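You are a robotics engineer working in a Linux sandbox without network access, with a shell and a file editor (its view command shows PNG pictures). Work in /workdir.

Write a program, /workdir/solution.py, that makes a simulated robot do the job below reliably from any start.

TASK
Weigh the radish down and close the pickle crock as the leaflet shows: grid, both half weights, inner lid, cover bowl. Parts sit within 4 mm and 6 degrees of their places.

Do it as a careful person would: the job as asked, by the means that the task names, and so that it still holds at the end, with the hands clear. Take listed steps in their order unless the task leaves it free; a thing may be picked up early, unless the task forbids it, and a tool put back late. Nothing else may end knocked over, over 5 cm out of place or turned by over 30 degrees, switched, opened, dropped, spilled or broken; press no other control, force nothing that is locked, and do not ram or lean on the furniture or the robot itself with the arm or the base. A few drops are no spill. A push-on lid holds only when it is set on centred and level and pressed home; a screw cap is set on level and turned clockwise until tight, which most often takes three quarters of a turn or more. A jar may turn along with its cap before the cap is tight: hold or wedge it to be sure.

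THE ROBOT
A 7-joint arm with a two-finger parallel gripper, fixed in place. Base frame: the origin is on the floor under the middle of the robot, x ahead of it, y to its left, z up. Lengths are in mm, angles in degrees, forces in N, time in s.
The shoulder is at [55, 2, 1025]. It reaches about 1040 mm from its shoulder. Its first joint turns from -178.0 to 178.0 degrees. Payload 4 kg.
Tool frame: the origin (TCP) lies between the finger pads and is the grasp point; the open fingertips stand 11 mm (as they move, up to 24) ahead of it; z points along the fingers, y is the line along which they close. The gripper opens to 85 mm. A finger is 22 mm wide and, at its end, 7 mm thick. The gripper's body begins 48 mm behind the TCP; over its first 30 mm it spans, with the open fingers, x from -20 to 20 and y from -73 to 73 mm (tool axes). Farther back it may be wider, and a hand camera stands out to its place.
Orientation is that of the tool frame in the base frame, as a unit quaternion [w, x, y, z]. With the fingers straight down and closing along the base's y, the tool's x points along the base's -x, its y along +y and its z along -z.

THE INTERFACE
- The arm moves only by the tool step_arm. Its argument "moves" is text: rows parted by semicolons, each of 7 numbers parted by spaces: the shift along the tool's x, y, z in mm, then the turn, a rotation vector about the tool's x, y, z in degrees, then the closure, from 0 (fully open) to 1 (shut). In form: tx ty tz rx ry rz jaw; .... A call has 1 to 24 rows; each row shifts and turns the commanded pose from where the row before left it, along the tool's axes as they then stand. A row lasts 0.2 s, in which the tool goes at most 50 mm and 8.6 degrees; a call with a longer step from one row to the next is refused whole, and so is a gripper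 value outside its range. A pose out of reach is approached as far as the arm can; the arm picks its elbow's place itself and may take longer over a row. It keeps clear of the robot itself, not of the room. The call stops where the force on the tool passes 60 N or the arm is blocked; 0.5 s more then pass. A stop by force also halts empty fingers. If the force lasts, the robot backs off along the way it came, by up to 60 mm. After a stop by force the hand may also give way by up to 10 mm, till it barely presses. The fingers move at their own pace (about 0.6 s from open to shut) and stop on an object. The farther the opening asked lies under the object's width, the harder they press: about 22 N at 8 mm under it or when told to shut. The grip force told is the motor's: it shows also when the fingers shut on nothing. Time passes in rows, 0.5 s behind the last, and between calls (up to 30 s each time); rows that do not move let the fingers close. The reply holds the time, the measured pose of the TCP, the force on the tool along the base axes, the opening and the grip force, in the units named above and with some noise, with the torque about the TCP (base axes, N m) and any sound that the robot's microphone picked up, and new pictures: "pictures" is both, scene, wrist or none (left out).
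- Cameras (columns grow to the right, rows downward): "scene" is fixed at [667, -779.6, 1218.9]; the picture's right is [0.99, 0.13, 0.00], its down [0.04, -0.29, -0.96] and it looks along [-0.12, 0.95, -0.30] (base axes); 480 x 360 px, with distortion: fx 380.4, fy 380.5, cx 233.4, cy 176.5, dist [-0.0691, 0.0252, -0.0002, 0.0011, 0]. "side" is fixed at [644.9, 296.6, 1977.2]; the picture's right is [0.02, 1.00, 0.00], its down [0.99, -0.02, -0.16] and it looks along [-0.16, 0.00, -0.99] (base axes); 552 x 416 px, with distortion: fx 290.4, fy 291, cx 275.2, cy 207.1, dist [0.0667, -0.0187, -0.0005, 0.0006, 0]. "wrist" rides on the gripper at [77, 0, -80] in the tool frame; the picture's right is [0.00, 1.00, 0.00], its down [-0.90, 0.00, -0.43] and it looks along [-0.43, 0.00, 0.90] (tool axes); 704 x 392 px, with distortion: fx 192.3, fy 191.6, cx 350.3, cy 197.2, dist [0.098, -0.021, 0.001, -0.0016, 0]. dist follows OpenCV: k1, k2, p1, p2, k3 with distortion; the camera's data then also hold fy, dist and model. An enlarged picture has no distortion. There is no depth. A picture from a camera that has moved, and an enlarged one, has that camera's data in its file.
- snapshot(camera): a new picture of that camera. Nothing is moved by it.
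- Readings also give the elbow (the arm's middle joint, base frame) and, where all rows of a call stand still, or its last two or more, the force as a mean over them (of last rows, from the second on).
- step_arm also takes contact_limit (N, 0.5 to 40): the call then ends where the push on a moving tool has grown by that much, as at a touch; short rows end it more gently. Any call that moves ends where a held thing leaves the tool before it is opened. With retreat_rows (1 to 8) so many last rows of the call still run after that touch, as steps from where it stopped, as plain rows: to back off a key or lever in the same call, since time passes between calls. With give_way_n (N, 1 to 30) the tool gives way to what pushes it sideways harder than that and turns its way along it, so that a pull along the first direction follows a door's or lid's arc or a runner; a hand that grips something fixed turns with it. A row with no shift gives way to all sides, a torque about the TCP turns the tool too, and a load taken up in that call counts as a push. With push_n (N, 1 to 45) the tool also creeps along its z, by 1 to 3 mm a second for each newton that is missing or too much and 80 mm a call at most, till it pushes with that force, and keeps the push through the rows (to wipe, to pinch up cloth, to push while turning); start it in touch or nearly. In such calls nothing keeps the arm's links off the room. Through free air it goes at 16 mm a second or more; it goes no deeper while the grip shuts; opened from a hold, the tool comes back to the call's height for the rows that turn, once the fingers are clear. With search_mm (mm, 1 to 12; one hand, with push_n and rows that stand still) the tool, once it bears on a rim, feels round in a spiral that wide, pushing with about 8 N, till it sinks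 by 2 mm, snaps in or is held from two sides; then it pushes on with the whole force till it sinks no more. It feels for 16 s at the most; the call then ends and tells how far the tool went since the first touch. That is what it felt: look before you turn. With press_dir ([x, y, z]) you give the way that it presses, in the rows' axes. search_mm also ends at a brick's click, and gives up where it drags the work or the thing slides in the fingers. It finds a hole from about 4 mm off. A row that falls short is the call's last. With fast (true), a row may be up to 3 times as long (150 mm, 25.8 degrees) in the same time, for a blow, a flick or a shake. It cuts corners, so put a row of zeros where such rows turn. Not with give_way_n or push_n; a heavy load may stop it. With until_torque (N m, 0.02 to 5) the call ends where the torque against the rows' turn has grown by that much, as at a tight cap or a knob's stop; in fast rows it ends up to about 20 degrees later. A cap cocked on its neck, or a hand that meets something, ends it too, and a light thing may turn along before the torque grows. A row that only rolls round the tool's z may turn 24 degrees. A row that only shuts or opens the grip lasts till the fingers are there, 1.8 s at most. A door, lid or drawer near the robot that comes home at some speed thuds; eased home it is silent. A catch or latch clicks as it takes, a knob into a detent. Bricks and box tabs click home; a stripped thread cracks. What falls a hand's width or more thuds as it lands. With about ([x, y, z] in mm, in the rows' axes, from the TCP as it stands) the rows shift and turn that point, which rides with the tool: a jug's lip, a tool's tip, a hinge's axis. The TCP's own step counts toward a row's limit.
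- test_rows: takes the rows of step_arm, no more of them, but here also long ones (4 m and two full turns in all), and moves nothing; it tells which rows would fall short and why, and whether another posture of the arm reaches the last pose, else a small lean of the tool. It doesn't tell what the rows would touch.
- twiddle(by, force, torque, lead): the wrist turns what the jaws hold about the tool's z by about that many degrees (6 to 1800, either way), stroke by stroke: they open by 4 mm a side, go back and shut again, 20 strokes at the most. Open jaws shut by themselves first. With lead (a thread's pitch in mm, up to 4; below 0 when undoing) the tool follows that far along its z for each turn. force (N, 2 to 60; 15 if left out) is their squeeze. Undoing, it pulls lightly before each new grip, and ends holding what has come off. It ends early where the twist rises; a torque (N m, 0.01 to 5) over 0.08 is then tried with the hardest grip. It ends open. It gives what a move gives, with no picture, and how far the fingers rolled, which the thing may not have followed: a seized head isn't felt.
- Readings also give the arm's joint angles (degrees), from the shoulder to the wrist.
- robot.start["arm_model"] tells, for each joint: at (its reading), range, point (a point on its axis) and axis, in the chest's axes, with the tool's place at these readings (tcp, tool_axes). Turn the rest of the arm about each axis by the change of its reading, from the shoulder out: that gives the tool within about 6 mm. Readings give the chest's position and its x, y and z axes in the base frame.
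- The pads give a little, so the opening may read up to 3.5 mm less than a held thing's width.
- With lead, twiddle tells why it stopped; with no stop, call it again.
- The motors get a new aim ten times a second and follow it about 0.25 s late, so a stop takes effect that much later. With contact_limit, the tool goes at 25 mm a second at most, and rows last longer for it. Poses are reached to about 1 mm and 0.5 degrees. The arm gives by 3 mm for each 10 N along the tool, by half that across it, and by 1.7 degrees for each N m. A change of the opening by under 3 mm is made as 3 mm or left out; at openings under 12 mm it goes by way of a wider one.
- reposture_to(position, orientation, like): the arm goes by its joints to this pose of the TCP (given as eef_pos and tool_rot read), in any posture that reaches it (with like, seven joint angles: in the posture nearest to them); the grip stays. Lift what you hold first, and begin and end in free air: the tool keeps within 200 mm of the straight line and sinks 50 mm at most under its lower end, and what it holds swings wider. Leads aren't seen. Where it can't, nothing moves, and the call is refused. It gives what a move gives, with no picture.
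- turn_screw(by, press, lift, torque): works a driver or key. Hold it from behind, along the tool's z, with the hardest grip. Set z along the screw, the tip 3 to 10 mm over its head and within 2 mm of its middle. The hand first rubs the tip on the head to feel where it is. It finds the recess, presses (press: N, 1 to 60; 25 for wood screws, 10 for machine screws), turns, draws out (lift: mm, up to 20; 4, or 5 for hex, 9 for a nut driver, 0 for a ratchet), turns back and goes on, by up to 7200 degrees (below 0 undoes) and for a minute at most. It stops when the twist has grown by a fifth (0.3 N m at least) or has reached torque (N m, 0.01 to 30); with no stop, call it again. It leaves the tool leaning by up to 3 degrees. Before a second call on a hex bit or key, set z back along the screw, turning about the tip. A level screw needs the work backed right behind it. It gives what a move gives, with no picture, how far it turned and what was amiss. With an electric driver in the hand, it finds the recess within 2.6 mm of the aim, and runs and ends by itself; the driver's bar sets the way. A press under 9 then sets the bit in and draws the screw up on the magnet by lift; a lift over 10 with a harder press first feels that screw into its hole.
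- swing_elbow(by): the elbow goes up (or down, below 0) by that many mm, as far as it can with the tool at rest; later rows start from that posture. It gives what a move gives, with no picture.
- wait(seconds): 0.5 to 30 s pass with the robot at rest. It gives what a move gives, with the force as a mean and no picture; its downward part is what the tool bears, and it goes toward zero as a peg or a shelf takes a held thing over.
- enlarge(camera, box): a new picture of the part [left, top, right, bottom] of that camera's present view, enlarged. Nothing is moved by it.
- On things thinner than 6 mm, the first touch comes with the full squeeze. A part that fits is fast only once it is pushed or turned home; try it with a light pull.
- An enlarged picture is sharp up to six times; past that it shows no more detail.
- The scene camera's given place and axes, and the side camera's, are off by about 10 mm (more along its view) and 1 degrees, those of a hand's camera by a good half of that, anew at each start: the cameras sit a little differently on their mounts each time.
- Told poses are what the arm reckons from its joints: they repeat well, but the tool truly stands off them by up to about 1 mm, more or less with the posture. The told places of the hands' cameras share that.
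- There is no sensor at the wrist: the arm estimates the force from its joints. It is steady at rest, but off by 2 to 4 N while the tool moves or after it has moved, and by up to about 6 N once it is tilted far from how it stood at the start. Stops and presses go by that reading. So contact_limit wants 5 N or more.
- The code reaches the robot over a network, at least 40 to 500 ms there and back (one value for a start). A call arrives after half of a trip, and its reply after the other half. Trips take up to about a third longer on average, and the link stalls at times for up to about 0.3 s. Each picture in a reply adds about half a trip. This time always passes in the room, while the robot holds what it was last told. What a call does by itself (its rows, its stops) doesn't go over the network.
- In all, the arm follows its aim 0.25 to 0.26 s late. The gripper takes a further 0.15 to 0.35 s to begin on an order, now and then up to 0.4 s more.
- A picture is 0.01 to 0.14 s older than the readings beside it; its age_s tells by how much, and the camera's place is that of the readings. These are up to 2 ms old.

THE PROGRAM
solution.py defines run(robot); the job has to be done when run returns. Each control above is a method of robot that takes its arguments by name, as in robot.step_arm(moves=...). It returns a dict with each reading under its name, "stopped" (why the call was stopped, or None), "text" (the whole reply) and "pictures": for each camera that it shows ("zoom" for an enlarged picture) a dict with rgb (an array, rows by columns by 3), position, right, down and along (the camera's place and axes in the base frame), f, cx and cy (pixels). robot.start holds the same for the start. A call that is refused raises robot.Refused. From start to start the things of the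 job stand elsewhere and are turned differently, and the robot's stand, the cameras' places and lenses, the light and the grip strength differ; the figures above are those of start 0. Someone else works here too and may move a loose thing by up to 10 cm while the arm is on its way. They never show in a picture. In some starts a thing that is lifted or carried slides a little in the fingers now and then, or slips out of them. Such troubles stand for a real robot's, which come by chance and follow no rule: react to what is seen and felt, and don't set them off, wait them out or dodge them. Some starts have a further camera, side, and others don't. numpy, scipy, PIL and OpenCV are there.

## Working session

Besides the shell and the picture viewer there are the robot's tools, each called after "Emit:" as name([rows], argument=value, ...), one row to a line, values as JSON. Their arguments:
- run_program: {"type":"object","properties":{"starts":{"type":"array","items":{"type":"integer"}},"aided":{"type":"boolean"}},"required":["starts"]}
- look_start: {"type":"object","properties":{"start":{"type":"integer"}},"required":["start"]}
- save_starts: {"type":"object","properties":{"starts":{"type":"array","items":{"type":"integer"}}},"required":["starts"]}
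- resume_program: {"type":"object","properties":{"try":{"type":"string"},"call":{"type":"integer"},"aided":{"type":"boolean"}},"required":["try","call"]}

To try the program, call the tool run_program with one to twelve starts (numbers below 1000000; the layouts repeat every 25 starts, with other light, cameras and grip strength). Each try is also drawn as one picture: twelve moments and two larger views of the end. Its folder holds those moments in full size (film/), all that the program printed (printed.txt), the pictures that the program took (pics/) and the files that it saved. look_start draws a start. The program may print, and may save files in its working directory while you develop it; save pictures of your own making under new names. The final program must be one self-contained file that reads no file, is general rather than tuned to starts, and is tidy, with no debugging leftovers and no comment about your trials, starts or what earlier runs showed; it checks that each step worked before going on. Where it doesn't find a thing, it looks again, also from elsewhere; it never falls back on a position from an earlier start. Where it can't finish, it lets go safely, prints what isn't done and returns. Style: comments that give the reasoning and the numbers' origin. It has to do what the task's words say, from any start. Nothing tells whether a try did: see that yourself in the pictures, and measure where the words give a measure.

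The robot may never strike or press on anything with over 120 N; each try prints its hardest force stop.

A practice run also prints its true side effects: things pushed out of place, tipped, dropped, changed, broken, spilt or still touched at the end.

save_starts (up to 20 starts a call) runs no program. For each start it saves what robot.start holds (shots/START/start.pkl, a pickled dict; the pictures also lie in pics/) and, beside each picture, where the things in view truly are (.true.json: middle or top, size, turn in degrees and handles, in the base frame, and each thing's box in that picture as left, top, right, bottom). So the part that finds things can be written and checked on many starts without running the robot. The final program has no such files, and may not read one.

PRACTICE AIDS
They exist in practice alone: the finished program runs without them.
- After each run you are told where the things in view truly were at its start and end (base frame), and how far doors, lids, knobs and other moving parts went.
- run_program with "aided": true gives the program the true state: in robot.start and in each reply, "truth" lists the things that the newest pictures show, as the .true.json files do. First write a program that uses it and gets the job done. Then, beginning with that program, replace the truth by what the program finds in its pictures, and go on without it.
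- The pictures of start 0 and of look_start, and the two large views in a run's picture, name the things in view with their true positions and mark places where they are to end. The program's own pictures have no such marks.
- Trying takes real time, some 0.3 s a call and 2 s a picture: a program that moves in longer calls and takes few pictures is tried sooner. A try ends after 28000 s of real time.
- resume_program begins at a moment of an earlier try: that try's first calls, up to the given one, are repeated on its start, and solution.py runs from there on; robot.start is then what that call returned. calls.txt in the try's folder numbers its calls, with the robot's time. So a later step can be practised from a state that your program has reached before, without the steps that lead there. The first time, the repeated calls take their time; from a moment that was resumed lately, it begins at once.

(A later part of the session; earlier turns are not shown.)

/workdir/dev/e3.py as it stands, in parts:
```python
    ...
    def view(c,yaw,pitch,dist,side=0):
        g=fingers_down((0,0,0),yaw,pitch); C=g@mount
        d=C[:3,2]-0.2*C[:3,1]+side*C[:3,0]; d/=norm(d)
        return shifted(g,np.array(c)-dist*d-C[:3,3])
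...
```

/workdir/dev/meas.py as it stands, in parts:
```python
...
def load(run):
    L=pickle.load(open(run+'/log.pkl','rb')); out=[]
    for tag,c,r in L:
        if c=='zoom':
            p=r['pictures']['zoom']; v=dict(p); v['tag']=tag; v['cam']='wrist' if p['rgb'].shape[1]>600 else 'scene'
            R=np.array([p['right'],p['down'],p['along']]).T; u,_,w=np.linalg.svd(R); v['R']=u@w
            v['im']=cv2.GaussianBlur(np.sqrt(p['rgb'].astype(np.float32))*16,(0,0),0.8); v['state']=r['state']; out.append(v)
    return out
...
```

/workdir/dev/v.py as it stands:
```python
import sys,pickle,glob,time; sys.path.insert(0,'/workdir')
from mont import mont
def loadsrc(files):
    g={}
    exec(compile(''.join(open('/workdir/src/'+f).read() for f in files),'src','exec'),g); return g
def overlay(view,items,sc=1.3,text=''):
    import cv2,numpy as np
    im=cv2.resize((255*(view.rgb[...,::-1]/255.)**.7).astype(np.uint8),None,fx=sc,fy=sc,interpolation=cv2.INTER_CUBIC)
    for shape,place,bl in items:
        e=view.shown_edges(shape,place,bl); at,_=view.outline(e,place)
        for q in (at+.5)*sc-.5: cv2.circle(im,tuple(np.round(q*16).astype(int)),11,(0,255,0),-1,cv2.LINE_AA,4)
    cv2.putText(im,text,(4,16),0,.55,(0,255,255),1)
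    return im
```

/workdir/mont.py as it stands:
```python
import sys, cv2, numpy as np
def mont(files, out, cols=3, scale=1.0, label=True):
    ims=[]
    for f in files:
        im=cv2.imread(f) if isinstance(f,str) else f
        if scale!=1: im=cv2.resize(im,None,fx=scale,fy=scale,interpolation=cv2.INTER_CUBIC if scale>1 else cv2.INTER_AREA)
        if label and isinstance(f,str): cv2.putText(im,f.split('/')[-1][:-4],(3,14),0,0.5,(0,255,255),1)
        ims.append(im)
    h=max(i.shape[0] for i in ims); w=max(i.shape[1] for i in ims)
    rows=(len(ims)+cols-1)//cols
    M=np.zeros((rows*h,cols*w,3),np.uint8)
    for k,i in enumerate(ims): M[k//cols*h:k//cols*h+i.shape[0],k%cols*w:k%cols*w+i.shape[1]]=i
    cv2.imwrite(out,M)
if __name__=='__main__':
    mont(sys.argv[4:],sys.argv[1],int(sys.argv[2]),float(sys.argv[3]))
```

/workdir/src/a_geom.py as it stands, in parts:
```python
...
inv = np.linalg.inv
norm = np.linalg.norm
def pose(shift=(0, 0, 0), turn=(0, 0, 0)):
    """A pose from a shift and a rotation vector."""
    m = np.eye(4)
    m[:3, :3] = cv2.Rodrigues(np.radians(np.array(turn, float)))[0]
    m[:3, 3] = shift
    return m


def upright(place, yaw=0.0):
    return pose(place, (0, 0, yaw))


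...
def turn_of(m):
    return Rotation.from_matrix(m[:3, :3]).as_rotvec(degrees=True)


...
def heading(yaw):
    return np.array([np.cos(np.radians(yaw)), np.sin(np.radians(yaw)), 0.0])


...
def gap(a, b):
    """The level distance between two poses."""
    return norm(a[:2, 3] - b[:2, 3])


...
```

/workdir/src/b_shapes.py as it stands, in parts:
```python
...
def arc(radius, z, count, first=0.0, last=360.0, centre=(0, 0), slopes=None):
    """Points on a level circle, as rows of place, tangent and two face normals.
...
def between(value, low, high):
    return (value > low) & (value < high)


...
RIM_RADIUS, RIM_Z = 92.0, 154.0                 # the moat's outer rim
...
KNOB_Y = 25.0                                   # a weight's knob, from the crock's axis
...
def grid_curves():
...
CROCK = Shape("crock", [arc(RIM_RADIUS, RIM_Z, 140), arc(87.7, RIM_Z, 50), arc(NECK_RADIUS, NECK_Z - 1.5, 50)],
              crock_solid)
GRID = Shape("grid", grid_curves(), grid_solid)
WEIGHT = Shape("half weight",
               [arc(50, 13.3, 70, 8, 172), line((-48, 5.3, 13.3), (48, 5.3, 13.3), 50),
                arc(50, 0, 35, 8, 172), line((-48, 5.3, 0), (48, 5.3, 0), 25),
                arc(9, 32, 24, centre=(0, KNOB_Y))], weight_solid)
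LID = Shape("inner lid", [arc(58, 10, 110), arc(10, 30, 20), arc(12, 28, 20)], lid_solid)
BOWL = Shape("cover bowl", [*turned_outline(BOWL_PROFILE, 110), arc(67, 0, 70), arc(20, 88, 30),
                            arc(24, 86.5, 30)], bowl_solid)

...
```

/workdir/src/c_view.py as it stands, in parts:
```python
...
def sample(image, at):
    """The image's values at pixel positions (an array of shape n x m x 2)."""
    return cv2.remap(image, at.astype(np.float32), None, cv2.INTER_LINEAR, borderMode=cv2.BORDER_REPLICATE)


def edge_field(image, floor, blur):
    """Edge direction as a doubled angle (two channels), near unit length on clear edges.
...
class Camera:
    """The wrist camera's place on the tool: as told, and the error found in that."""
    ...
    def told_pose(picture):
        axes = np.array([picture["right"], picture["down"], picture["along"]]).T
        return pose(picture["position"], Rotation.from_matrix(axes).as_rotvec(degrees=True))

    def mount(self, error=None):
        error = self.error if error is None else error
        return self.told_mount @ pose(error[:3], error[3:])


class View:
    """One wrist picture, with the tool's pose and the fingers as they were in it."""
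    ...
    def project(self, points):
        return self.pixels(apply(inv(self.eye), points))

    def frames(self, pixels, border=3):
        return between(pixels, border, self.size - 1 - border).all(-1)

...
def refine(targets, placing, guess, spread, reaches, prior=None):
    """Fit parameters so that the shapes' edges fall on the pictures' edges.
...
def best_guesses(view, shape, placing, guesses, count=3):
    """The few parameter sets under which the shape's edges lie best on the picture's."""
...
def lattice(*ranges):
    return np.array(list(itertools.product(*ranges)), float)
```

Emit:
run_program(starts=[1012,1013,1014,1015,1016,1017,1018,1019,1020,1021,1022,1023], aided=true)

```text
start 1012: the program ran to its end; ended at 19 s after 10 calls; force stops 0; side effects: none; picture: runs/010_start1012/film.png
truly, at the start (base frame, mm): bamboo grid middle [308.0, 69.0, 754.0], turned 96.0 degrees; half weight middle [399.0, 213.0, 756.0], turned 62.0 degrees; half weight middle [328.0, 379.0, 756.0], turned -30.0 degrees; inner lid middle [331.0, -351.0, 755.0], turned -37.0 degrees; cover bowl middle [552.0, -313.0, 784.0], turned -73.0 degrees; pickle crock middle [480.0, -100.0, 824.0], turned -90.0 degrees; leaflet middle [790.0, 213.0, 873.0], turned -92.0 degrees
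truly, at the end (base frame, mm): bamboo grid middle [308.0, 69.0, 754.0], turned 96.0 degrees; half weight middle [399.0, 213.0, 756.0], turned 62.0 degrees; half weight middle [328.0, 379.0, 756.0], turned -30.0 degrees; inner lid middle [331.0, -351.0, 755.0], turned -37.0 degrees; cover bowl middle [552.0, -313.0, 784.0], turned -73.0 degrees; pickle crock middle [480.0, -100.0, 824.0], turned -90.0 degrees
[47, -8, -11, 105, -3, 55, 3] [2, -11, 34, 106, 12, 56, -11] [11.0, 5.7, 27.3, 102.4, -3.9, 57.8, 4.0] [11.0, 5.7, 27.3, 102.3, -3.8, 57.9, 4.0] 19.2

start 1013: the program ran to its end; ended at 19 s after 10 calls; force stops 0; side effects: none; picture: runs/010_start1013/film.png
truly, at the start (base frame, mm): bamboo grid middle [280.0, 586.0, 754.0], turned -59.0 degrees; half weight middle [145.0, 429.0, 756.0], turned 128.0 degrees; half weight middle [150.0, 658.0, 756.0], turned -45.0 degrees; inner lid middle [605.0, 326.0, 755.0], turned 161.0 degrees; cover bowl middle [561.0, 69.0, 784.0], turned -50.0 degrees; pickle crock middle [410.0, 410.0, 824.0], turned -45.0 degrees
truly, at the end (base frame, mm): bamboo grid middle [280.0, 586.0, 754.0], turned -59.0 degrees; half weight middle [145.0, 429.0, 756.0], turned 128.0 degrees; half weight middle [150.0, 658.0, 756.0], turned -45.0 degrees; inner lid middle [605.0, 326.0, 755.0], turned 161.0 degrees; cover bowl middle [561.0, 69.0, 784.0], turned -50.0 degrees; pickle crock middle [410.0, 410.0, 824.0], turned -45.0 degrees
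[45, -8, -12, 104, -3, 55, 3] [4, -11, 36, 105, 12, 56, -11] [41.7, 20.4, -11.2, 83.2, 5.2, 61.6, -3.9] [41.6, 20.3, -11.2, 83.3, 5.2, 61.6, -3.9] 19.4

start 1014: the program ran to its end; ended at 21 s after 10 calls; force stops 0; side effects: none; picture: runs/010_start1014/film.png
truly, at the start (base frame, mm): bamboo grid middle [366.0, -56.0, 754.0], turned -6.0 degrees; half weight middle [552.0, 226.0, 756.0], turned -96.0 degrees; half weight middle [470.0, 305.0, 756.0], turned -105.0 degrees; inner lid middle [369.0, -214.0, 755.0], turned -9.0 degrees; cover bowl middle [464.0, -398.0, 784.0], turned 19.0 degrees; pickle crock middle [530.0, 0.0, 824.0], turned -90.0 degrees
truly, at the end (base frame, mm): bamboo grid middle [366.0, -56.0, 754.0], turned -6.0 degrees; half weight middle [552.0, 226.0, 756.0], turned -96.0 degrees; half weight middle [470.0, 305.0, 756.0], turned -105.0 degrees; inner lid middle [369.0, -214.0, 755.0], turned -9.0 degrees; cover bowl middle [464.0, -398.0, 784.0], turned 19.0 degrees; pickle crock middle [530.0, 0.0, 824.0], turned -90.0 degrees
[-47, -8, -6, 105, -1, 55, 2] [-2, -12, -48, 104, -17, 57, 18] [-20.2, 12.4, -24.9, 95.1, 7.3, 58.8, -6.4] [-20.2, 12.3, -24.9, 95.2, 7.3, 58.7, -6.4] 20.5

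start 1015: the program ran to its end; ended at 19 s after 10 calls; force stops 0; side effects: none; picture: runs/010_start1015/film.png
truly, at the start (base frame, mm): bamboo grid middle [338.0, 390.0, 754.0], turned 81.0 degrees; half weight middle [278.0, 541.0, 756.0], turned -106.0 degrees; half weight middle [178.0, 597.0, 756.0], turned 68.0 degrees; inner lid middle [434.0, 110.0, 755.0], turned 9.0 degrees; cover bowl middle [611.0, 7.0, 784.0], turned -114.0 degrees
truly, at the end (base frame, mm): bamboo grid middle [338.0, 390.0, 754.0], turned 81.0 degrees; half weight middle [278.0, 541.0, 756.0], turned -106.0 degrees; half weight middle [178.0, 597.0, 756.0], turned 68.0 degrees; inner lid middle [434.0, 110.0, 755.0], turned 9.0 degrees; cover bowl middle [611.0, 7.0, 784.0], turned -114.0 degrees; pickle crock middle [516.0, 304.0, 824.0], turned -45.0 degrees
[51, -8, -8, 105, -2, 55, 2] [3, -11, 35, 106, 11, 56, -11] [32.5, 21.5, -1.4, 80.9, 0.5, 63.0, -0.2] [32.4, 21.4, -1.4, 81.0, 0.5, 62.9, -0.1] 19.2

start 1016: the program ran to its end; ended at 22 s after 10 calls; force stops 0; side effects: none; picture: runs/010_start1016/film.png
truly, at the start (base frame, mm): bamboo grid middle [331.0, 619.0, 754.0], turned -134.0 degrees; half weight middle [177.0, 572.0, 756.0], turned 88.0 degrees; half weight middle [45.0, 738.0, 756.0], turned 148.0 degrees; inner lid middle [640.0, 372.0, 755.0], turned 25.0 degrees; cover bowl middle [682.0, 173.0, 784.0], turned -139.0 degrees; pickle crock middle [445.0, 446.0, 824.0], turned -45.0 degrees
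truly, at the end (base frame, mm): bamboo grid middle [331.0, 619.0, 754.0], turned -134.0 degrees; half weight middle [177.0, 572.0, 756.0], turned 88.0 degrees; half weight middle [45.0, 738.0, 756.0], turned 148.0 degrees; inner lid middle [640.0, 372.0, 755.0], turned 25.0 degrees; cover bowl middle [682.0, 173.0, 784.0], turned -139.0 degrees; pickle crock middle [445.0, 446.0, 824.0], turned -45.0 degrees
[48, -8, -10, 104, -3, 55, 3] [3, -11, 35, 106, 12, 56, -11] [41.5, 27.7, -12.8, 72.1, 7.5, 66.1, -5.0] [41.5, 27.6, -12.8, 72.1, 7.5, 66.0, -5.1] 21.7

start 1017: the program ran to its end; ended at 17 s after 10 calls; force stops 0; side effects: none; picture: runs/010_start1017/film.png
truly, at the start (base frame, mm): bamboo grid middle [247.0, 287.0, 754.0], turned -35.0 degrees; half weight middle [310.0, 478.0, 756.0], turned 2.0 degrees; half weight middle [97.0, 587.0, 756.0], turned -133.0 degrees; inner lid middle [654.0, 215.0, 755.0], turned -47.0 degrees; cover bowl middle [741.0, -27.0, 784.0], turned 89.0 degrees
truly, at the end (base frame, mm): bamboo grid middle [247.0, 287.0, 754.0], turned -35.0 degrees; half weight middle [310.0, 478.0, 756.0], turned 2.0 degrees; half weight middle [97.0, 587.0, 756.0], turned -133.0 degrees; inner lid middle [654.0, 215.0, 755.0], turned -47.0 degrees; cover bowl middle [741.0, -27.0, 784.0], turned 89.0 degrees; pickle crock middle [481.0, 340.0, 824.0], turned -45.0 degrees
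[48, -8, -10, 105, -3, 55, 3] [3, -11, 35, 105, 11, 56, -11] [35.5, 20.7, -5.0, 82.4, 2.6, 62.4, -1.8] [35.4, 20.6, -5.0, 82.5, 2.5, 62.3, -1.8] 17.4

start 1018: the program ran to its end; ended at 19 s after 10 calls; force stops 0; side effects: none; picture: runs/010_start1018/film.png
truly, at the start (base frame, mm): bamboo grid middle [236.0, 628.0, 754.0], turned 177.0 degrees; half weight middle [245.0, 384.0, 756.0], turned -113.0 degrees; half weight middle [46.0, 673.0, 756.0], turned -74.0 degrees; inner lid middle [573.0, 311.0, 755.0], turned -8.0 degrees; cover bowl middle [643.0, 86.0, 784.0], turned -96.0 degrees
truly, at the end (base frame, mm): bamboo grid middle [236.0, 628.0, 754.0], turned 177.0 degrees; half weight middle [245.0, 384.0, 756.0], turned -113.0 degrees; half weight middle [46.0, 673.0, 756.0], turned -74.0 degrees; inner lid middle [573.0, 311.0, 755.0], turned -8.0 degrees; cover bowl middle [643.0, 86.0, 784.0], turned -96.0 degrees; pickle crock middle [410.0, 481.0, 824.0], turned -45.0 degrees
[50, -8, -8, 105, -3, 55, 3] [2, -11, 34, 106, 12, 56, -11] [44.4, 29.0, -16.6, 70.3, 9.9, 67.3, -6.6] [44.3, 28.8, -16.6, 70.5, 9.8, 67.1, -6.6] 18.4

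start 1019: the program ran to its end; ended at 21 s after 10 calls; force stops 0; side effects: none; picture: runs/010_start1019/film.png
truly, at the start (base frame, mm): bamboo grid middle [217.0, 340.0, 754.0], turned -109.0 degrees; half weight middle [322.0, 428.0, 756.0], turned 1.0 degrees; half weight middle [152.0, 639.0, 756.0], turned -40.0 degrees; inner lid middle [563.0, 53.0, 755.0], turned -162.0 degrees; cover bowl middle [771.0, 115.0, 784.0], turned 138.0 degrees
truly, at the end (base frame, mm): bamboo grid middle [217.0, 340.0, 754.0], turned -109.0 degrees; half weight middle [322.0, 428.0, 756.0], turned 1.0 degrees; half weight middle [152.0, 639.0, 756.0], turned -40.0 degrees; inner lid middle [563.0, 53.0, 755.0], turned -162.0 degrees; cover bowl middle [771.0, 115.0, 784.0], turned 138.0 degrees; pickle crock middle [481.0, 340.0, 824.0], turned -45.0 degrees; leaflet middle [371.0, 709.0, 873.0], turned -36.0 degrees
[-46, -8, -5, 105, -1, 55, 1] [15, -9, -37, 104, -11, 56, 11] [17.5, 23.4, -32.0, 82.1, 15.5, 63.5, -11.7] [27.5, 21.2, -16.6, 82.5, 7.8, 62.3, -6.2] 20.7

start 1020: the program ran to its end; ended at 20 s after 10 calls; force stops 0; side effects: none; picture: runs/010_start1020/film.png
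truly, at the start (base frame, mm): bamboo grid middle [334.0, 211.0, 754.0], turned -161.0 degrees; half weight middle [396.0, 401.0, 756.0], turned 14.0 degrees; half weight middle [145.0, 441.0, 756.0], turned 138.0 degrees; inner lid middle [591.0, 94.0, 755.0], turned -72.0 degrees; cover bowl middle [797.0, -88.0, 784.0], turned -113.0 degrees; pickle crock middle [516.0, 304.0, 824.0], turned -45.0 degrees
truly, at the end (base frame, mm): bamboo grid middle [334.0, 211.0, 754.0], turned -161.0 degrees; half weight middle [396.0, 401.0, 756.0], turned 14.0 degrees; half weight middle [145.0, 441.0, 756.0], turned 138.0 degrees; inner lid middle [591.0, 94.0, 755.0], turned -72.0 degrees; cover bowl middle [797.0, -88.0, 784.0], turned -113.0 degrees; pickle crock middle [516.0, 304.0, 824.0], turned -45.0 degrees; leaflet middle [414.0, 671.0, 873.0], turned -36.0 degrees
[48, -8, -10, 104, -2, 55, 2] [3, -11, 35, 106, 11, 56, -11] [32.9, 21.0, -1.1, 81.7, 0.3, 62.1, -0.2] [32.9, 21.1, -1.1, 81.7, 0.4, 62.2, -0.2] 19.7

start 1021: the program ran to its end; ended at 23 s after 10 calls; force stops 0; side effects: none; picture: runs/010_start1021/film.png
truly, at the start (base frame, mm): bamboo grid middle [356.0, 44.0, 754.0], turned -36.0 degrees; half weight middle [503.0, 194.0, 756.0], turned -22.0 degrees; half weight middle [367.0, 224.0, 756.0], turned -118.0 degrees; inner lid middle [630.0, -327.0, 755.0], turned 12.0 degrees; cover bowl middle [434.0, -554.0, 784.0], turned 32.0 degrees; pickle crock middle [480.0, -150.0, 824.0], turned -90.0 degrees
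truly, at the end (base frame, mm): bamboo grid middle [356.0, 44.0, 754.0], turned -36.0 degrees; half weight middle [503.0, 194.0, 756.0], turned -22.0 degrees; half weight middle [367.0, 224.0, 756.0], turned -118.0 degrees; inner lid middle [630.0, -327.0, 755.0], turned 12.0 degrees; cover bowl middle [434.0, -554.0, 784.0], turned 32.0 degrees; pickle crock middle [480.0, -150.0, 824.0], turned -90.0 degrees
[-49, -8, -7, 105, -2, 55, 2] [-7, -13, -51, 104, -20, 58, 21] [-30.9, 8.3, -12.5, 99.0, 2.3, 58.2, -1.9] [-30.8, 8.2, -12.5, 99.1, 2.3, 58.2, -1.9] 23.1

start 1022: the program ran to its end; ended at 17 s after 10 calls; force stops 0; side effects: none; picture: runs/010_start1022/film.png
truly, at the start (base frame, mm): bamboo grid middle [124.0, 439.0, 754.0], turned -70.0 degrees; half weight middle [211.0, 548.0, 756.0], turned -157.0 degrees; half weight middle [23.0, 744.0, 756.0], turned -146.0 degrees; inner lid middle [456.0, 239.0, 755.0], turned -43.0 degrees; cover bowl middle [584.0, 28.0, 784.0], turned 119.0 degrees; pickle crock middle [375.0, 446.0, 824.0], turned -45.0 degrees
truly, at the end (base frame, mm): bamboo grid middle [124.0, 439.0, 754.0], turned -70.0 degrees; half weight middle [211.0, 548.0, 756.0], turned -157.0 degrees; half weight middle [23.0, 744.0, 756.0], turned -146.0 degrees; inner lid middle [456.0, 239.0, 755.0], turned -43.0 degrees; cover bowl middle [584.0, 28.0, 784.0], turned 119.0 degrees; pickle crock middle [375.0, 446.0, 824.0], turned -45.0 degrees
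[49, -8, -9, 104, -2, 55, 2] [4, -11, 36, 106, 12, 56, -11] [43.5, 21.6, -16.4, 81.7, 7.8, 62.2, -5.9] [43.5, 21.6, -16.4, 81.7, 7.8, 62.2, -5.9] 17.0

start 1023: the program ran to its end; ended at 18 s after 10 calls; force stops 0; side effects: none; picture: runs/010_start1023/film.png
truly, at the start (base frame, mm): bamboo grid middle [398.0, 64.0, 754.0], turned 26.0 degrees; half weight middle [416.0, 278.0, 756.0], turned 150.0 degrees; half weight middle [438.0, 490.0, 756.0], turned 155.0 degrees; inner lid middle [400.0, -169.0, 755.0], turned -79.0 degrees; cover bowl middle [438.0, -389.0, 784.0], turned -70.0 degrees; pickle crock middle [580.0, 0.0, 824.0], turned -90.0 degrees
truly, at the end (base frame, mm): bamboo grid middle [398.0, 64.0, 754.0], turned 26.0 degrees; half weight middle [416.0, 278.0, 756.0], turned 150.0 degrees; half weight middle [438.0, 490.0, 756.0], turned 155.0 degrees; inner lid middle [400.0, -169.0, 755.0], turned -79.0 degrees; cover bowl middle [438.0, -389.0, 784.0], turned -70.0 degrees; pickle crock middle [580.0, 0.0, 824.0], turned -90.0 degrees
[47, -8, -11, 105, -3, 55, 4] [3, -11, 34, 106, 12, 56, -12] [15.8, 17.6, 21.8, 87.5, -8.5, 61.4, 7.3] [15.8, 17.6, 21.8, 87.6, -8.5, 61.2, 7.3] 17.5
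```

Emit:
run_program(starts=[1024,1025], aided=true)

```text
start 1024: the program ran to its end; ended at 20 s after 10 calls; force stops 0; side effects: none; picture: runs/011_start1024/film.png
truly, at the start (base frame, mm): bamboo grid middle [318.0, 432.0, 754.0], turned -142.0 degrees; half weight middle [242.0, 628.0, 756.0], turned 11.0 degrees; half weight middle [129.0, 493.0, 756.0], turned -30.0 degrees; inner lid middle [695.0, 312.0, 755.0], turned -40.0 degrees; cover bowl middle [753.0, 20.0, 784.0], turned 173.0 degrees
truly, at the end (base frame, mm): bamboo grid middle [318.0, 432.0, 754.0], turned -142.0 degrees; half weight middle [242.0, 628.0, 756.0], turned 11.0 degrees; half weight middle [129.0, 493.0, 756.0], turned -30.0 degrees; inner lid middle [695.0, 312.0, 755.0], turned -40.0 degrees; cover bowl middle [753.0, 20.0, 784.0], turned 173.0 degrees; pickle crock middle [516.0, 375.0, 824.0], turned -45.0 degrees
[-47, -8, -5, 105, -2, 55, 2] [17, -9, -36, 104, -10, 56, 10] [23.8, 29.5, -26.9, 71.8, 15.9, 67.0, -10.6] [29.4, 28.1, -17.0, 72.1, 9.9, 66.1, -6.5] 19.8

start 1025: the program ran to its end; ended at 19 s after 10 calls; force stops 0; side effects: none; picture: runs/011_start1025/film.png
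truly, at the start (base frame, mm): bamboo grid middle [271.0, 277.0, 754.0], turned 91.0 degrees; half weight middle [383.0, 413.0, 756.0], turned 43.0 degrees; half weight middle [103.0, 477.0, 756.0], turned -79.0 degrees; inner lid middle [705.0, 168.0, 755.0], turned -124.0 degrees; cover bowl middle [836.0, 21.0, 784.0], turned 167.0 degrees; pickle crock middle [516.0, 304.0, 824.0], turned -45.0 degrees
truly, at the end (base frame, mm): bamboo grid middle [271.0, 277.0, 754.0], turned 91.0 degrees; half weight middle [383.0, 413.0, 756.0], turned 43.0 degrees; half weight middle [103.0, 477.0, 756.0], turned -79.0 degrees; inner lid middle [705.0, 168.0, 755.0], turned -124.0 degrees; cover bowl middle [836.0, 21.0, 784.0], turned 167.0 degrees; pickle crock middle [516.0, 304.0, 824.0], turned -45.0 degrees
[53, -8, -6, 105, -2, 55, 2] [7, -12, 37, 106, 14, 57, -14] [35.3, 20.9, 2.7, 81.8, -1.3, 62.3, 1.2] [35.3, 20.9, 2.7, 81.8, -1.3, 62.2, 1.2] 18.7
```

```bash
cd /workdir; cat > dev/d0.py <<'E'
from v import *
SRC=['a_geom.py','b_shapes.py','c_view.py']+(['d_find.py'] if glob.glob('src/d_find.py') else [])
globals().update(loadsrc(SRC))
np.set_printoptions(suppress=True,linewidth=170)
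SH={'pickle crock':CROCK,'bamboo grid':GRID,'half weight':WEIGHT,'inner lid':LID,'cover bowl':BOWL}
def tpose(t):
    m=upright([*t['centre'][:2],740],t['yaw'])
    return m@pose((0,-27.5,0)) if t['name']=='half weight' else m
def T(r):
    w,x,y,z=r['tool_rot']; return pose(r['eef_pos'],Rotation.from_quat([x,y,z,w]).as_rotvec(degrees=True))
try: ERR=pickle.load(open('tmp/err2.pkl','rb'))
except Exception: ERR={}
def data(s,redo=False):
    log,truth=pickle.load(open(sorted(glob.glob(f'runs/0[01]*_start{s}/log.pkl'))[0],'rb'))
    ms=[inv(T(r))@Camera.told_pose(p) for tag,k,p,r in log if k=='wide']
    cam=Camera(T(log[0][3]),log[0][2]); cam.told_mount=pose(np.mean([m[:3,3] for m in ms],0),np.mean([turn_of(m) for m in ms],0))
    V=[]
    for tag,k,p,r in log:
        v=View(p,cam,r['grip_width']); v.tag=tag; v.kind=k; v.r=r; V.append(v)
    F=[v for v in V if v.kind=='zoom'][0]
    if s not in ERR or redo:
        pl=lambda x:[(inv(cam.mount(x)),[])]
        G=best_guesses(F,F.fingers,pl,lattice(range(-16,17,2),range(-16,17,2),range(-36,37,3),[0],[0],[0]))
        R=[refine([(F,F.fingers)],pl,g,[6,6,15,.6,.6,.6],(2,1,.5,.4),prior=np.zeros(6)) for g in G]
        x,sh,h=max(R,key=lambda r:r[1][0]); print(s,x.round(1),[round(float(r[1][0]),2) for r in R],h); ERR[s]=x; pickle.dump(ERR,open('tmp/err2.pkl','wb'))
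    cam.error=ERR[s]
    return cam,[v for v in V if v.kind=='wide'],truth
if __name__=='__main__':
    ims=[]
    for s in range(1000,1026):
        cam,V,truth=data(s,True); ims.append(V[1].rgb[...,::-1].astype(np.uint8))
    mont(ims[1:21],'tmp/m.png',4,0.65)
E
python3 dev/d0.py
```

```text
1000 [-1.8 -5.2  1.8  0.4  0.   0.2] [0.83, 0.82, 0.82] [146]
1001 [ 1.  -8.1 -3.2  0.2  0.3 -0.5] [0.89, 0.9, 0.9] [159]
1002 [-1.8  0.6  1.7 -0.3  0.2  0.2] [0.98, 0.98, 0.98] [173]
1003 [ 2.   1.9 -0.8  0.1  0.2 -0.1] [0.86, 0.86, 0.86] [152]
1004 [-3.3 -4.7  0.8  0.1  0.2 -0.4] [0.86, 0.86, 0.86] [152]
1005 [-0.4 -2.2 -9.7 -0.   0.7 -0.2] [0.99, 0.99, 0.99] [175]
1006 [ 3.2  5.  -1.8 -0.   0.5  0.4] [0.73, 0.73, 0.73] [129]
1007 [-3.1  1.4 -9.2 -0.4 -0.2  0.1] [0.77, 0.77, 0.77] [135]
1008 [-5.2 -6.  -5.3  0.5  0.5 -0.3] [0.94, 0.93, 0.86] [165]
1009 [-3.5  0.3 -4.2  0.5  0.1 -0.1] [0.8, 0.81, 0.81] [143]
1010 [-3.3 -2.6  8.  -0.3 -0.   0.8] [0.99, 0.98, 0.66] [174]
1011 [-4.7  0.3 -6.4 -0.5 -0.6  0.4] [0.97, 0.97, 0.98] [172]
1012 [ 0.3 -0.7  3.2 -0.2 -0.2  0.5] [0.94, 0.95, 0.94] [167]
1013 [ 1.5 -8.1 -5.9 -0.8 -0.  -0.3] [0.88, 0.87, 0.86] [155]
1014 [-1.6 -2.9 -1.9 -1.   0.5 -0.1] [0.96, 0.97, 0.97] [171]
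1015 [-0.1 -4.   6.3 -0.5 -0.7 -0.1] [0.77, 0.78, 0.77] [137]
1016 [ 5.6 -1.1 -4.  -0.9 -0.4  0.3] [0.78, 0.77, 0.77] [138]
1017 [ -4.2  -3.  -12.1   1.2   0.1   0.3] [0.99, 0.99, 0.99] [175]
1018 [-0.1  2.8 14.2 -0.3 -0.3 -0.1] [1.0, 1.0, 1.0] [176]
1019 [-5.6  1.6  6.3  0.4 -0.2 -0.3] [0.98, 0.98, 0.98] [173]
1020 [-1.6 -2.9  0.4  0.3  0.3 -0.4] [0.77, 0.77, 0.76] [135]
1021 [-1.  -3.3  4.4 -0.   0.  -0.4] [0.85, 0.85, 0.83] [150]
1022 [-1.8 -2.3 -0.2 -0.   0.2 -0.5] [0.76, 0.75, 0.75] [134]
1023 [ 3.  -3.6 -6.3 -0.   0.5  0.4] [0.81, 0.77, 0.8] [142]
1024 [-2.4  0.7  6.2 -0.2  0.8 -0.1] [0.99, 0.99, 0.99] [175]
1025 [ 0.2 -1.1  9.4 -0.3 -0.4  0.5] [0.99, 0.99, 0.88] [174]
```

View /workdir/tmp/m.png

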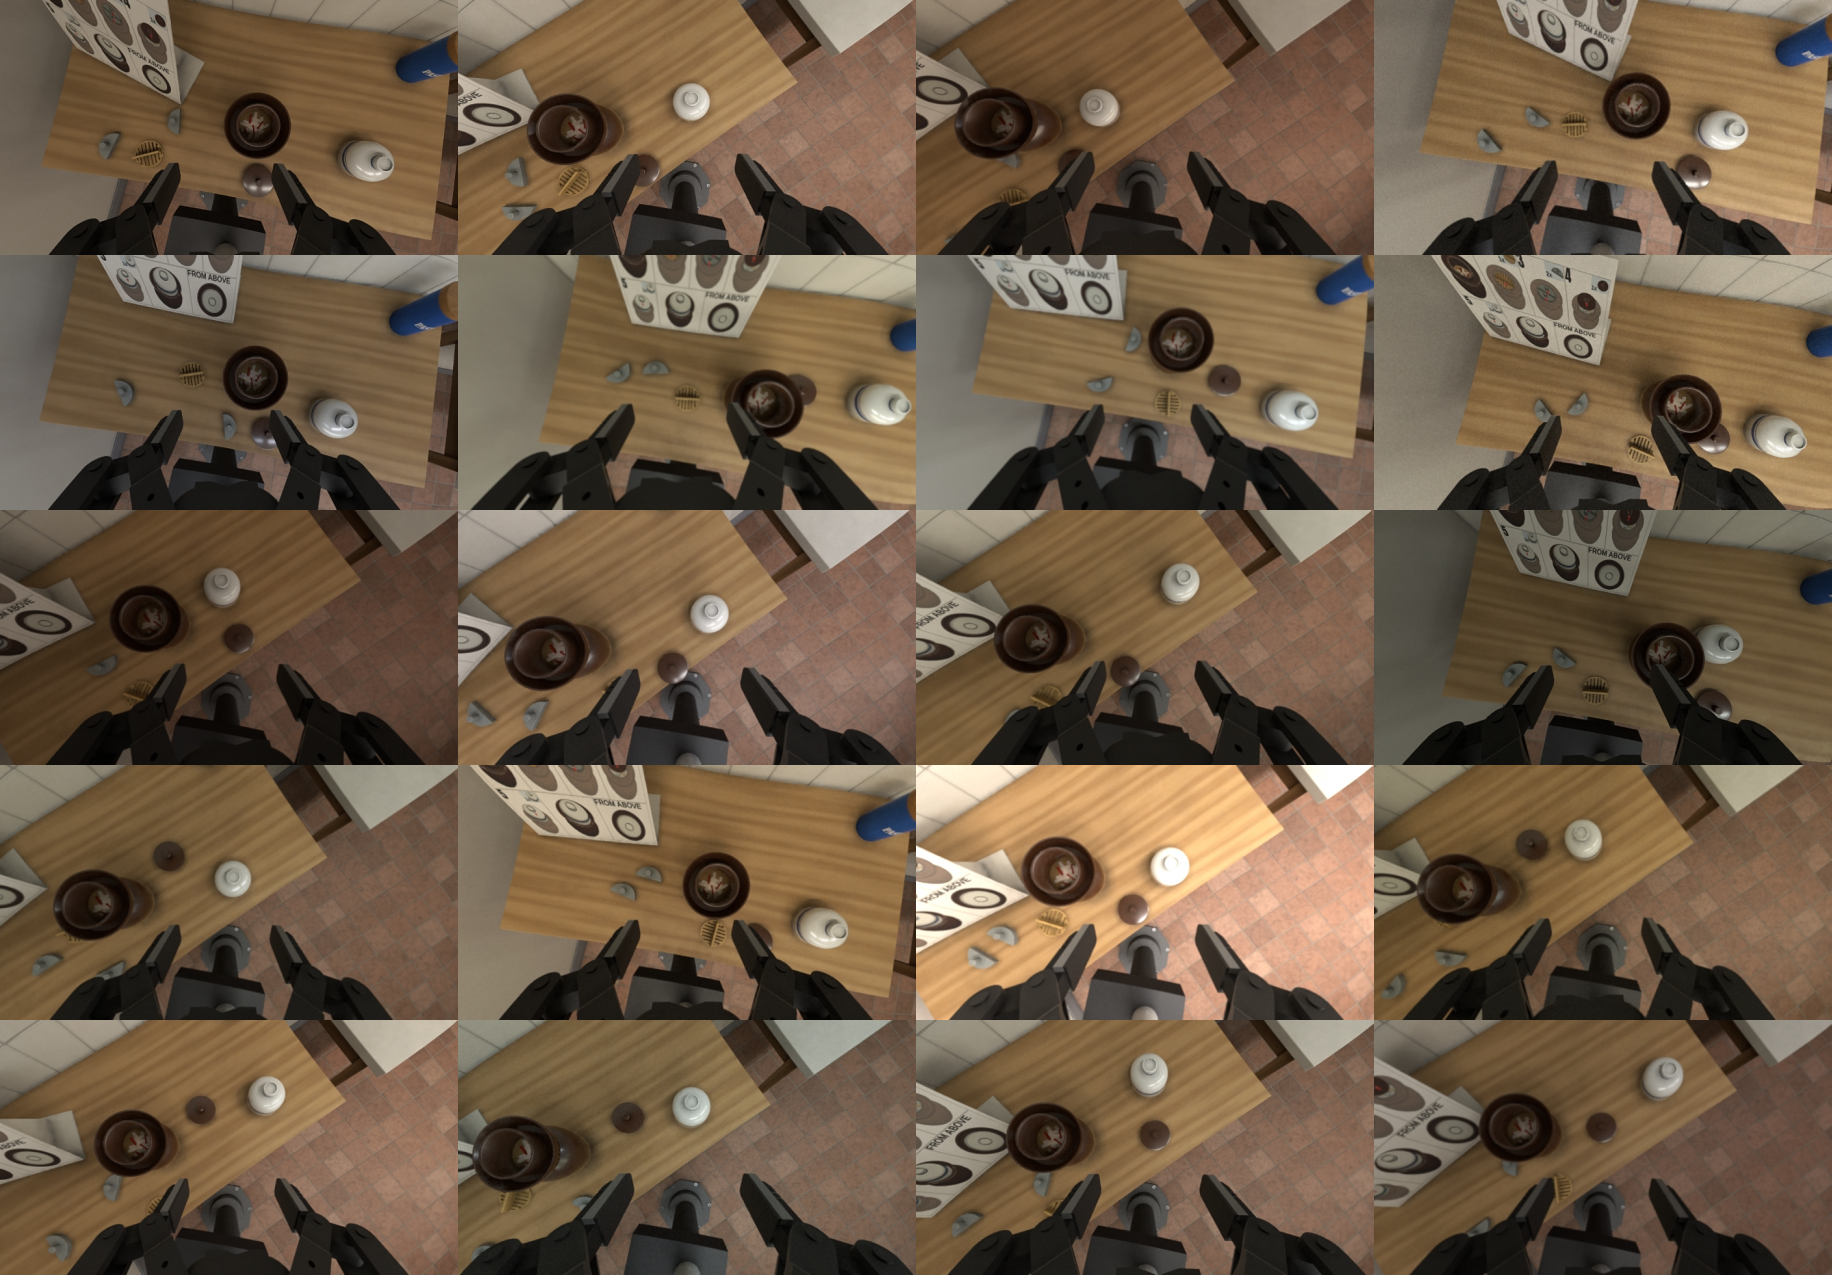

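```bash
cd /workdir; cat > src/d_find.py <<'E'
# ---------------------------------------------------------------------------
# Spotting things on the wooden table
# ---------------------------------------------------------------------------

CELL = 3.0          # mm per cell of a plan: about a pixel's size at survey height


def ramp(value, zero, one):
    return np.clip((value - zero) / (one - zero), 0, 1)


def blurred(image, sigma):
    return cv2.GaussianBlur(image.astype(np.float32), (0, 0), sigma)


def tones(view):
    """Per pixel, how much it looks like each material, from 0 to 1.

    Colours are logarithms of ratios, taken against the wood nearby, so that neither the
    lamp's strength nor a colour cast matters. Wood is the yellowest large surface. Stone
    and porcelain lie 0.33 under it in green to blue, the floor 0.25; the brown glaze is
    0.75 darker in green and the porcelain 0.55 lighter.
    """
    red, green, blue = np.log(blurred(view.rgb, 1.0) + 4).transpose(2, 0, 1)
    lit = green > np.percentile(green, 35)
    yellow = green - blue
    yellow -= np.percentile(yellow[lit], 88)
    bare = lit & (np.abs(yellow + 0.03) < 0.08)

    def against_wood(channel):
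        small = [cv2.resize(m.astype(np.float32), None, fx=0.125, fy=0.125, interpolation=cv2.INTER_AREA)
                 for m in (channel * bare, bare)]
        wood = (blurred(small[0], 4) + 1e-3 * np.median(channel[bare])) / (blurred(small[1], 4) + 1e-3)
        return channel - cv2.resize(wood, channel.shape[::-1])

    warm, yellow, light = (against_wood(c) for c in (red - green, green - blue, green))
    grey = ramp(yellow, -0.1, -0.2) * ramp(warm, -0.05, -0.12)
    wood = ramp(yellow, -0.17, -0.09) * ramp(warm, 0.22, 0.14) * ramp(light, -0.8, -0.55)
    stripes = np.sqrt(blurred((green - blurred(green, 2.5)) ** 2, 2.5))
    return {"wood": wood,
            "bamboo": ramp(blurred(yellow, 2), -0.14, -0.06) * ramp(stripes, 0.02, 0.045),
            "stone": grey * ramp(light, 0.4, 0.25) * ramp(light, -0.8, -0.55),
            "porcelain": grey * ramp(light, -0.1, 0.15),
            "glaze": ramp(light, -0.2, -0.45) * ramp(warm, -0.22, -0.12)}


class Plan:
    """A picture laid out flat, as if all in it stood at one height."""

    def __init__(self, view, z):
        steps = CELL * np.arange(-190, 191)
        x, y = np.meshgrid(view.eye[0, 3] + steps, view.eye[1, 3] + steps)
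        self.places = np.dstack([x, y, np.full_like(x, z)])
        self.pixels = view.project(self.places)
        self.shown = view.frames(self.pixels)

    def lay(self, image):
        return sample(image.astype(np.float32), self.pixels)


def stencils(shape, yaw):
    """Filters for a thing's outline, for its inside and for the band of table round it."""
    radius, _, flat = shape.footprint
    count = int(radius / CELL) + 10
    x, y = CELL * np.mgrid[-count:count + 1, -count:count + 1][::-1]
    outside = np.maximum(np.hypot(x, y) - radius, flat - np.dstack([x, y]) @ heading(yaw + 90)[:2])
    dy, dx = np.gradient(outside / CELL)
    rim, inside, band = (m / m.sum() for m in (np.exp(-(outside / 2) ** 2), outside < -5,
                                               between(outside, 8, 26)))
    return rim * (dx * dx - dy * dy), rim * 2 * dx * dy, inside, band


def spot(view, shape, table):
    """The best few (score, place) for a thing standing on a table of that height.

    A good one has the thing's outline and material and has wood round it, which the
    drawings on the leaflet have not.
    """
    plan = Plan(view, table + shape.footprint[1])
    field = edge_field(plan.lay(view.image), 2.0, 1.0)
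    layers = [m * plan.shown for m in (field[..., 0], field[..., 1], plan.lay(view.tones[shape.material]),
                                       plan.lay(view.tones["wood"]))]
    yaws = np.arange(0, 360, 15) if shape is WEIGHT else [0]
    scores = []
    for yaw in yaws:
        a, b, inside, band = (cv2.filter2D(m, -1, k) for m, k in zip(layers, stencils(shape, yaw)))
        scores.append(np.maximum(a + b, 0) * inside * ramp(band, 0.1, 0.7))
    best, found = np.max(scores, axis=0), []
    for _ in range(3):
        cell = np.unravel_index(best.argmax(), best.shape)
        yaw = yaws[np.argmax([s[cell] for s in scores])]
        found.append((best[cell], upright([*plan.places[cell][:2], table], yaw)))
        best[norm(plan.places - plan.places[cell], axis=-1) < 45] = 0
    return found


E
python3 - <<'E'
s=open('src/b_shapes.py').read()
s=s.replace("              crock_solid)","              crock_solid, material=\"glaze\", footprint=(RIM_RADIUS, RIM_Z, -np.inf))")
s=s.replace("grid_curves(), grid_solid)","grid_curves(), grid_solid, material=\"bamboo\", footprint=(49, 4, -np.inf))")
s=s.replace("centre=(0, KNOB_Y))], weight_solid)","centre=(0, KNOB_Y))], weight_solid, material=\"stone\", footprint=(51, 9, 4))")
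s=s.replace("arc(12, 28, 20)], lid_solid)","arc(12, 28, 20)], lid_solid, material=\"glaze\", footprint=(58, 10, -np.inf))")
s=s.replace("arc(24, 86.5, 30)], bowl_solid)","arc(24, 86.5, 30)], bowl_solid, material=\"porcelain\", footprint=(67, 44, -np.inf))")
open('src/b_shapes.py','w').write(s)
E
cat > dev/d1.py <<'E'
from d0 import *
ims=[]
t0=time.time()
for s in range(1000,1026):
    cam,V,truth=data(s); line_=f'{s} '
    for v in V: v.tones=tones(v)
    if s in (1012,1015,1003,1018):
        v=V[1]; t=v.tones; ims+=[v.rgb[...,::-1].astype(np.uint8),(255*np.dstack([t['stone'],t['wood']*.5+t['bamboo']*.5,t['glaze']])).astype(np.uint8),(255*np.dstack([t['porcelain'],t['bamboo'],t['bamboo']*0])).astype(np.uint8)]
    for n,sh in SH.items():
        C=[c for v in V[:4] for c in spot(v,sh,740)]
        P=[tpose(t) for t in truth.values() if t['name']==n]
        good=[max([(c[0],gap(c[1],p)) for c in C if gap(c[1],p)<25]+[(0,0)]) for p in P]
        bad=max([(c[0],*c[1][:2,3].round()) for c in C if all(gap(c[1],p)>=45 for p in P)]+[(0,0,0)])
        line_+=' | '+' '.join('%.2f(%2d)'%g for g in good)+' x%.2f'%bad[0]
    print(line_)
print(time.time()-t0)
mont(ims,'tmp/m.png',3,0.8)
E
python3 dev/d1.py
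```

```text
1000  | 0.90( 2) x0.39 | 0.37(11) x0.23 | 0.81( 2) 0.83( 4) x0.59 | 0.94( 3) x0.33 | 0.95( 2) x0.26
1001  | 0.92( 2) x0.38 | 0.44( 9) x0.20 | 0.78( 2) 0.83( 3) x0.38 | 0.69( 4) x0.27 | 0.97( 1) x0.27
1002  | 0.93( 1) x0.31 | 0.39( 7) x0.21 | 0.83( 2) 0.80( 2) x0.46 | 0.57( 7) x0.25 | 0.98( 4) x0.22
1003  | 0.95( 1) x0.40 | 0.31(12) x0.30 | 0.79( 1) 0.79( 2) x0.35 | 0.85(11) x0.28 | 0.98( 1) x0.21
1004  | 0.92( 1) x0.37 | 0.39( 8) x0.31 | 0.83( 6) 0.81( 6) x0.41 | 0.85( 9) x0.30 | 0.97( 3) x0.21
1005  | 0.94( 1) x0.28 | 0.38( 7) x0.23 | 0.81( 3) 0.85( 1) x0.40 | 0.82( 3) x0.28 | 0.98( 0) x0.27
1006  | 0.89( 2) x0.25 | 0.35( 9) x0.22 | 0.85( 5) 0.83( 2) x0.43 | 0.95( 3) x0.23 | 0.95( 1) x0.27
1007  | 0.92( 0) x0.43 | 0.42(14) x0.25 | 0.83( 2) 0.80( 1) x0.44 | 0.95( 2) x0.31 | 0.98( 3) x0.26
1008  | 0.90( 2) x0.26 | 0.44( 9) x0.33 | 0.80( 6) 0.82( 2) x0.42 | 0.87(12) x0.23 | 0.94( 1) x0.29
1009  | 0.94( 1) x0.42 | 0.41(12) x0.30 | 0.79( 2) 0.79( 4) x0.45 | 0.94( 3) x0.21 | 0.97( 1) x0.26
1010  | 0.95( 2) x0.28 | 0.45(13) x0.23 | 0.84( 4) 0.85( 5) x0.44 | 0.76( 8) x0.21 | 0.97( 2) x0.24
1011  | 0.95( 2) x0.42 | 0.44(12) x0.26 | 0.85( 1) 0.80( 1) x0.38 | 0.76( 5) x0.23 | 0.96( 1) x0.27
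1012  | 0.92( 0) x0.25 | 0.52(13) x0.26 | 0.82( 5) 0.83( 3) x0.40 | 0.65(15) x0.23 | 0.98( 0) x0.28
1013  | 0.94( 0) x0.31 | 0.36(10) x0.25 | 0.80( 2) 0.85( 6) x0.40 | 0.95( 1) x0.24 | 0.98( 1) x0.23
1014  | 0.92( 2) x0.36 | 0.34(17) x0.27 | 0.83( 3) 0.81( 2) x0.43 | 0.76( 2) x0.23 | 0.98( 2) x0.29
1015  | 0.93( 4) x0.49 | 0.37(13) x0.24 | 0.84( 3) 0.82( 5) x0.46 | 0.78( 3) x0.33 | 0.97( 2) x0.26
1016  | 0.95( 0) x0.36 | 0.32(15) x0.21 | 0.81( 4) 0.81( 5) x0.54 | 0.91( 2) x0.36 | 0.97( 1) x0.18
1017  | 0.94( 2) x0.35 | 0.36( 8) x0.21 | 0.85( 3) 0.81( 3) x0.48 | 0.94( 3) x0.21 | 0.94( 2) x0.16
1018  | 0.94( 2) x0.30 | 0.43(10) x0.29 | 0.78( 0) 0.85( 4) x0.52 | 0.95( 0) x0.33 | 0.98( 3) x0.16
1019  | 0.92( 2) x0.30 | 0.42(13) x0.26 | 0.86( 0) 0.83( 1) x0.53 | 0.94( 2) x0.26 | 0.96( 1) x0.27
1020  | 0.89( 3) x0.46 | 0.38(13) x0.30 | 0.82( 1) 0.82( 2) x0.49 | 0.92( 3) x0.29 | 0.94( 1) x0.25
1021  | 0.91( 1) x0.23 | 0.36(12) x0.20 | 0.78( 3) 0.79( 0) x0.45 | 0.93( 3) x0.19 | 0.93( 5) x0.26
1022  | 0.94( 2) x0.33 | 0.35( 8) x0.37 | 0.78( 4) 0.68( 6) x0.42 | 0.93( 3) x0.22 | 0.97( 2) x0.23
1023  | 0.94( 2) x0.41 | 0.42(14) x0.30 | 0.84( 0) 0.80( 2) x0.36 | 0.89( 3) x0.32 | 0.98( 3) x0.25
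1024  | 0.92( 2) x0.24 | 0.39(13) x0.20 | 0.80( 1) 0.84( 1) x0.41 | 0.92( 2) x0.28 | 0.95( 0) x0.28
1025  | 0.92( 0) x0.46 | 0.36(12) x0.22 | 0.80( 1) 0.83( 3) x0.56 | 0.93( 2) x0.27 | 0.94( 1) x0.28
110.28027319908142
```

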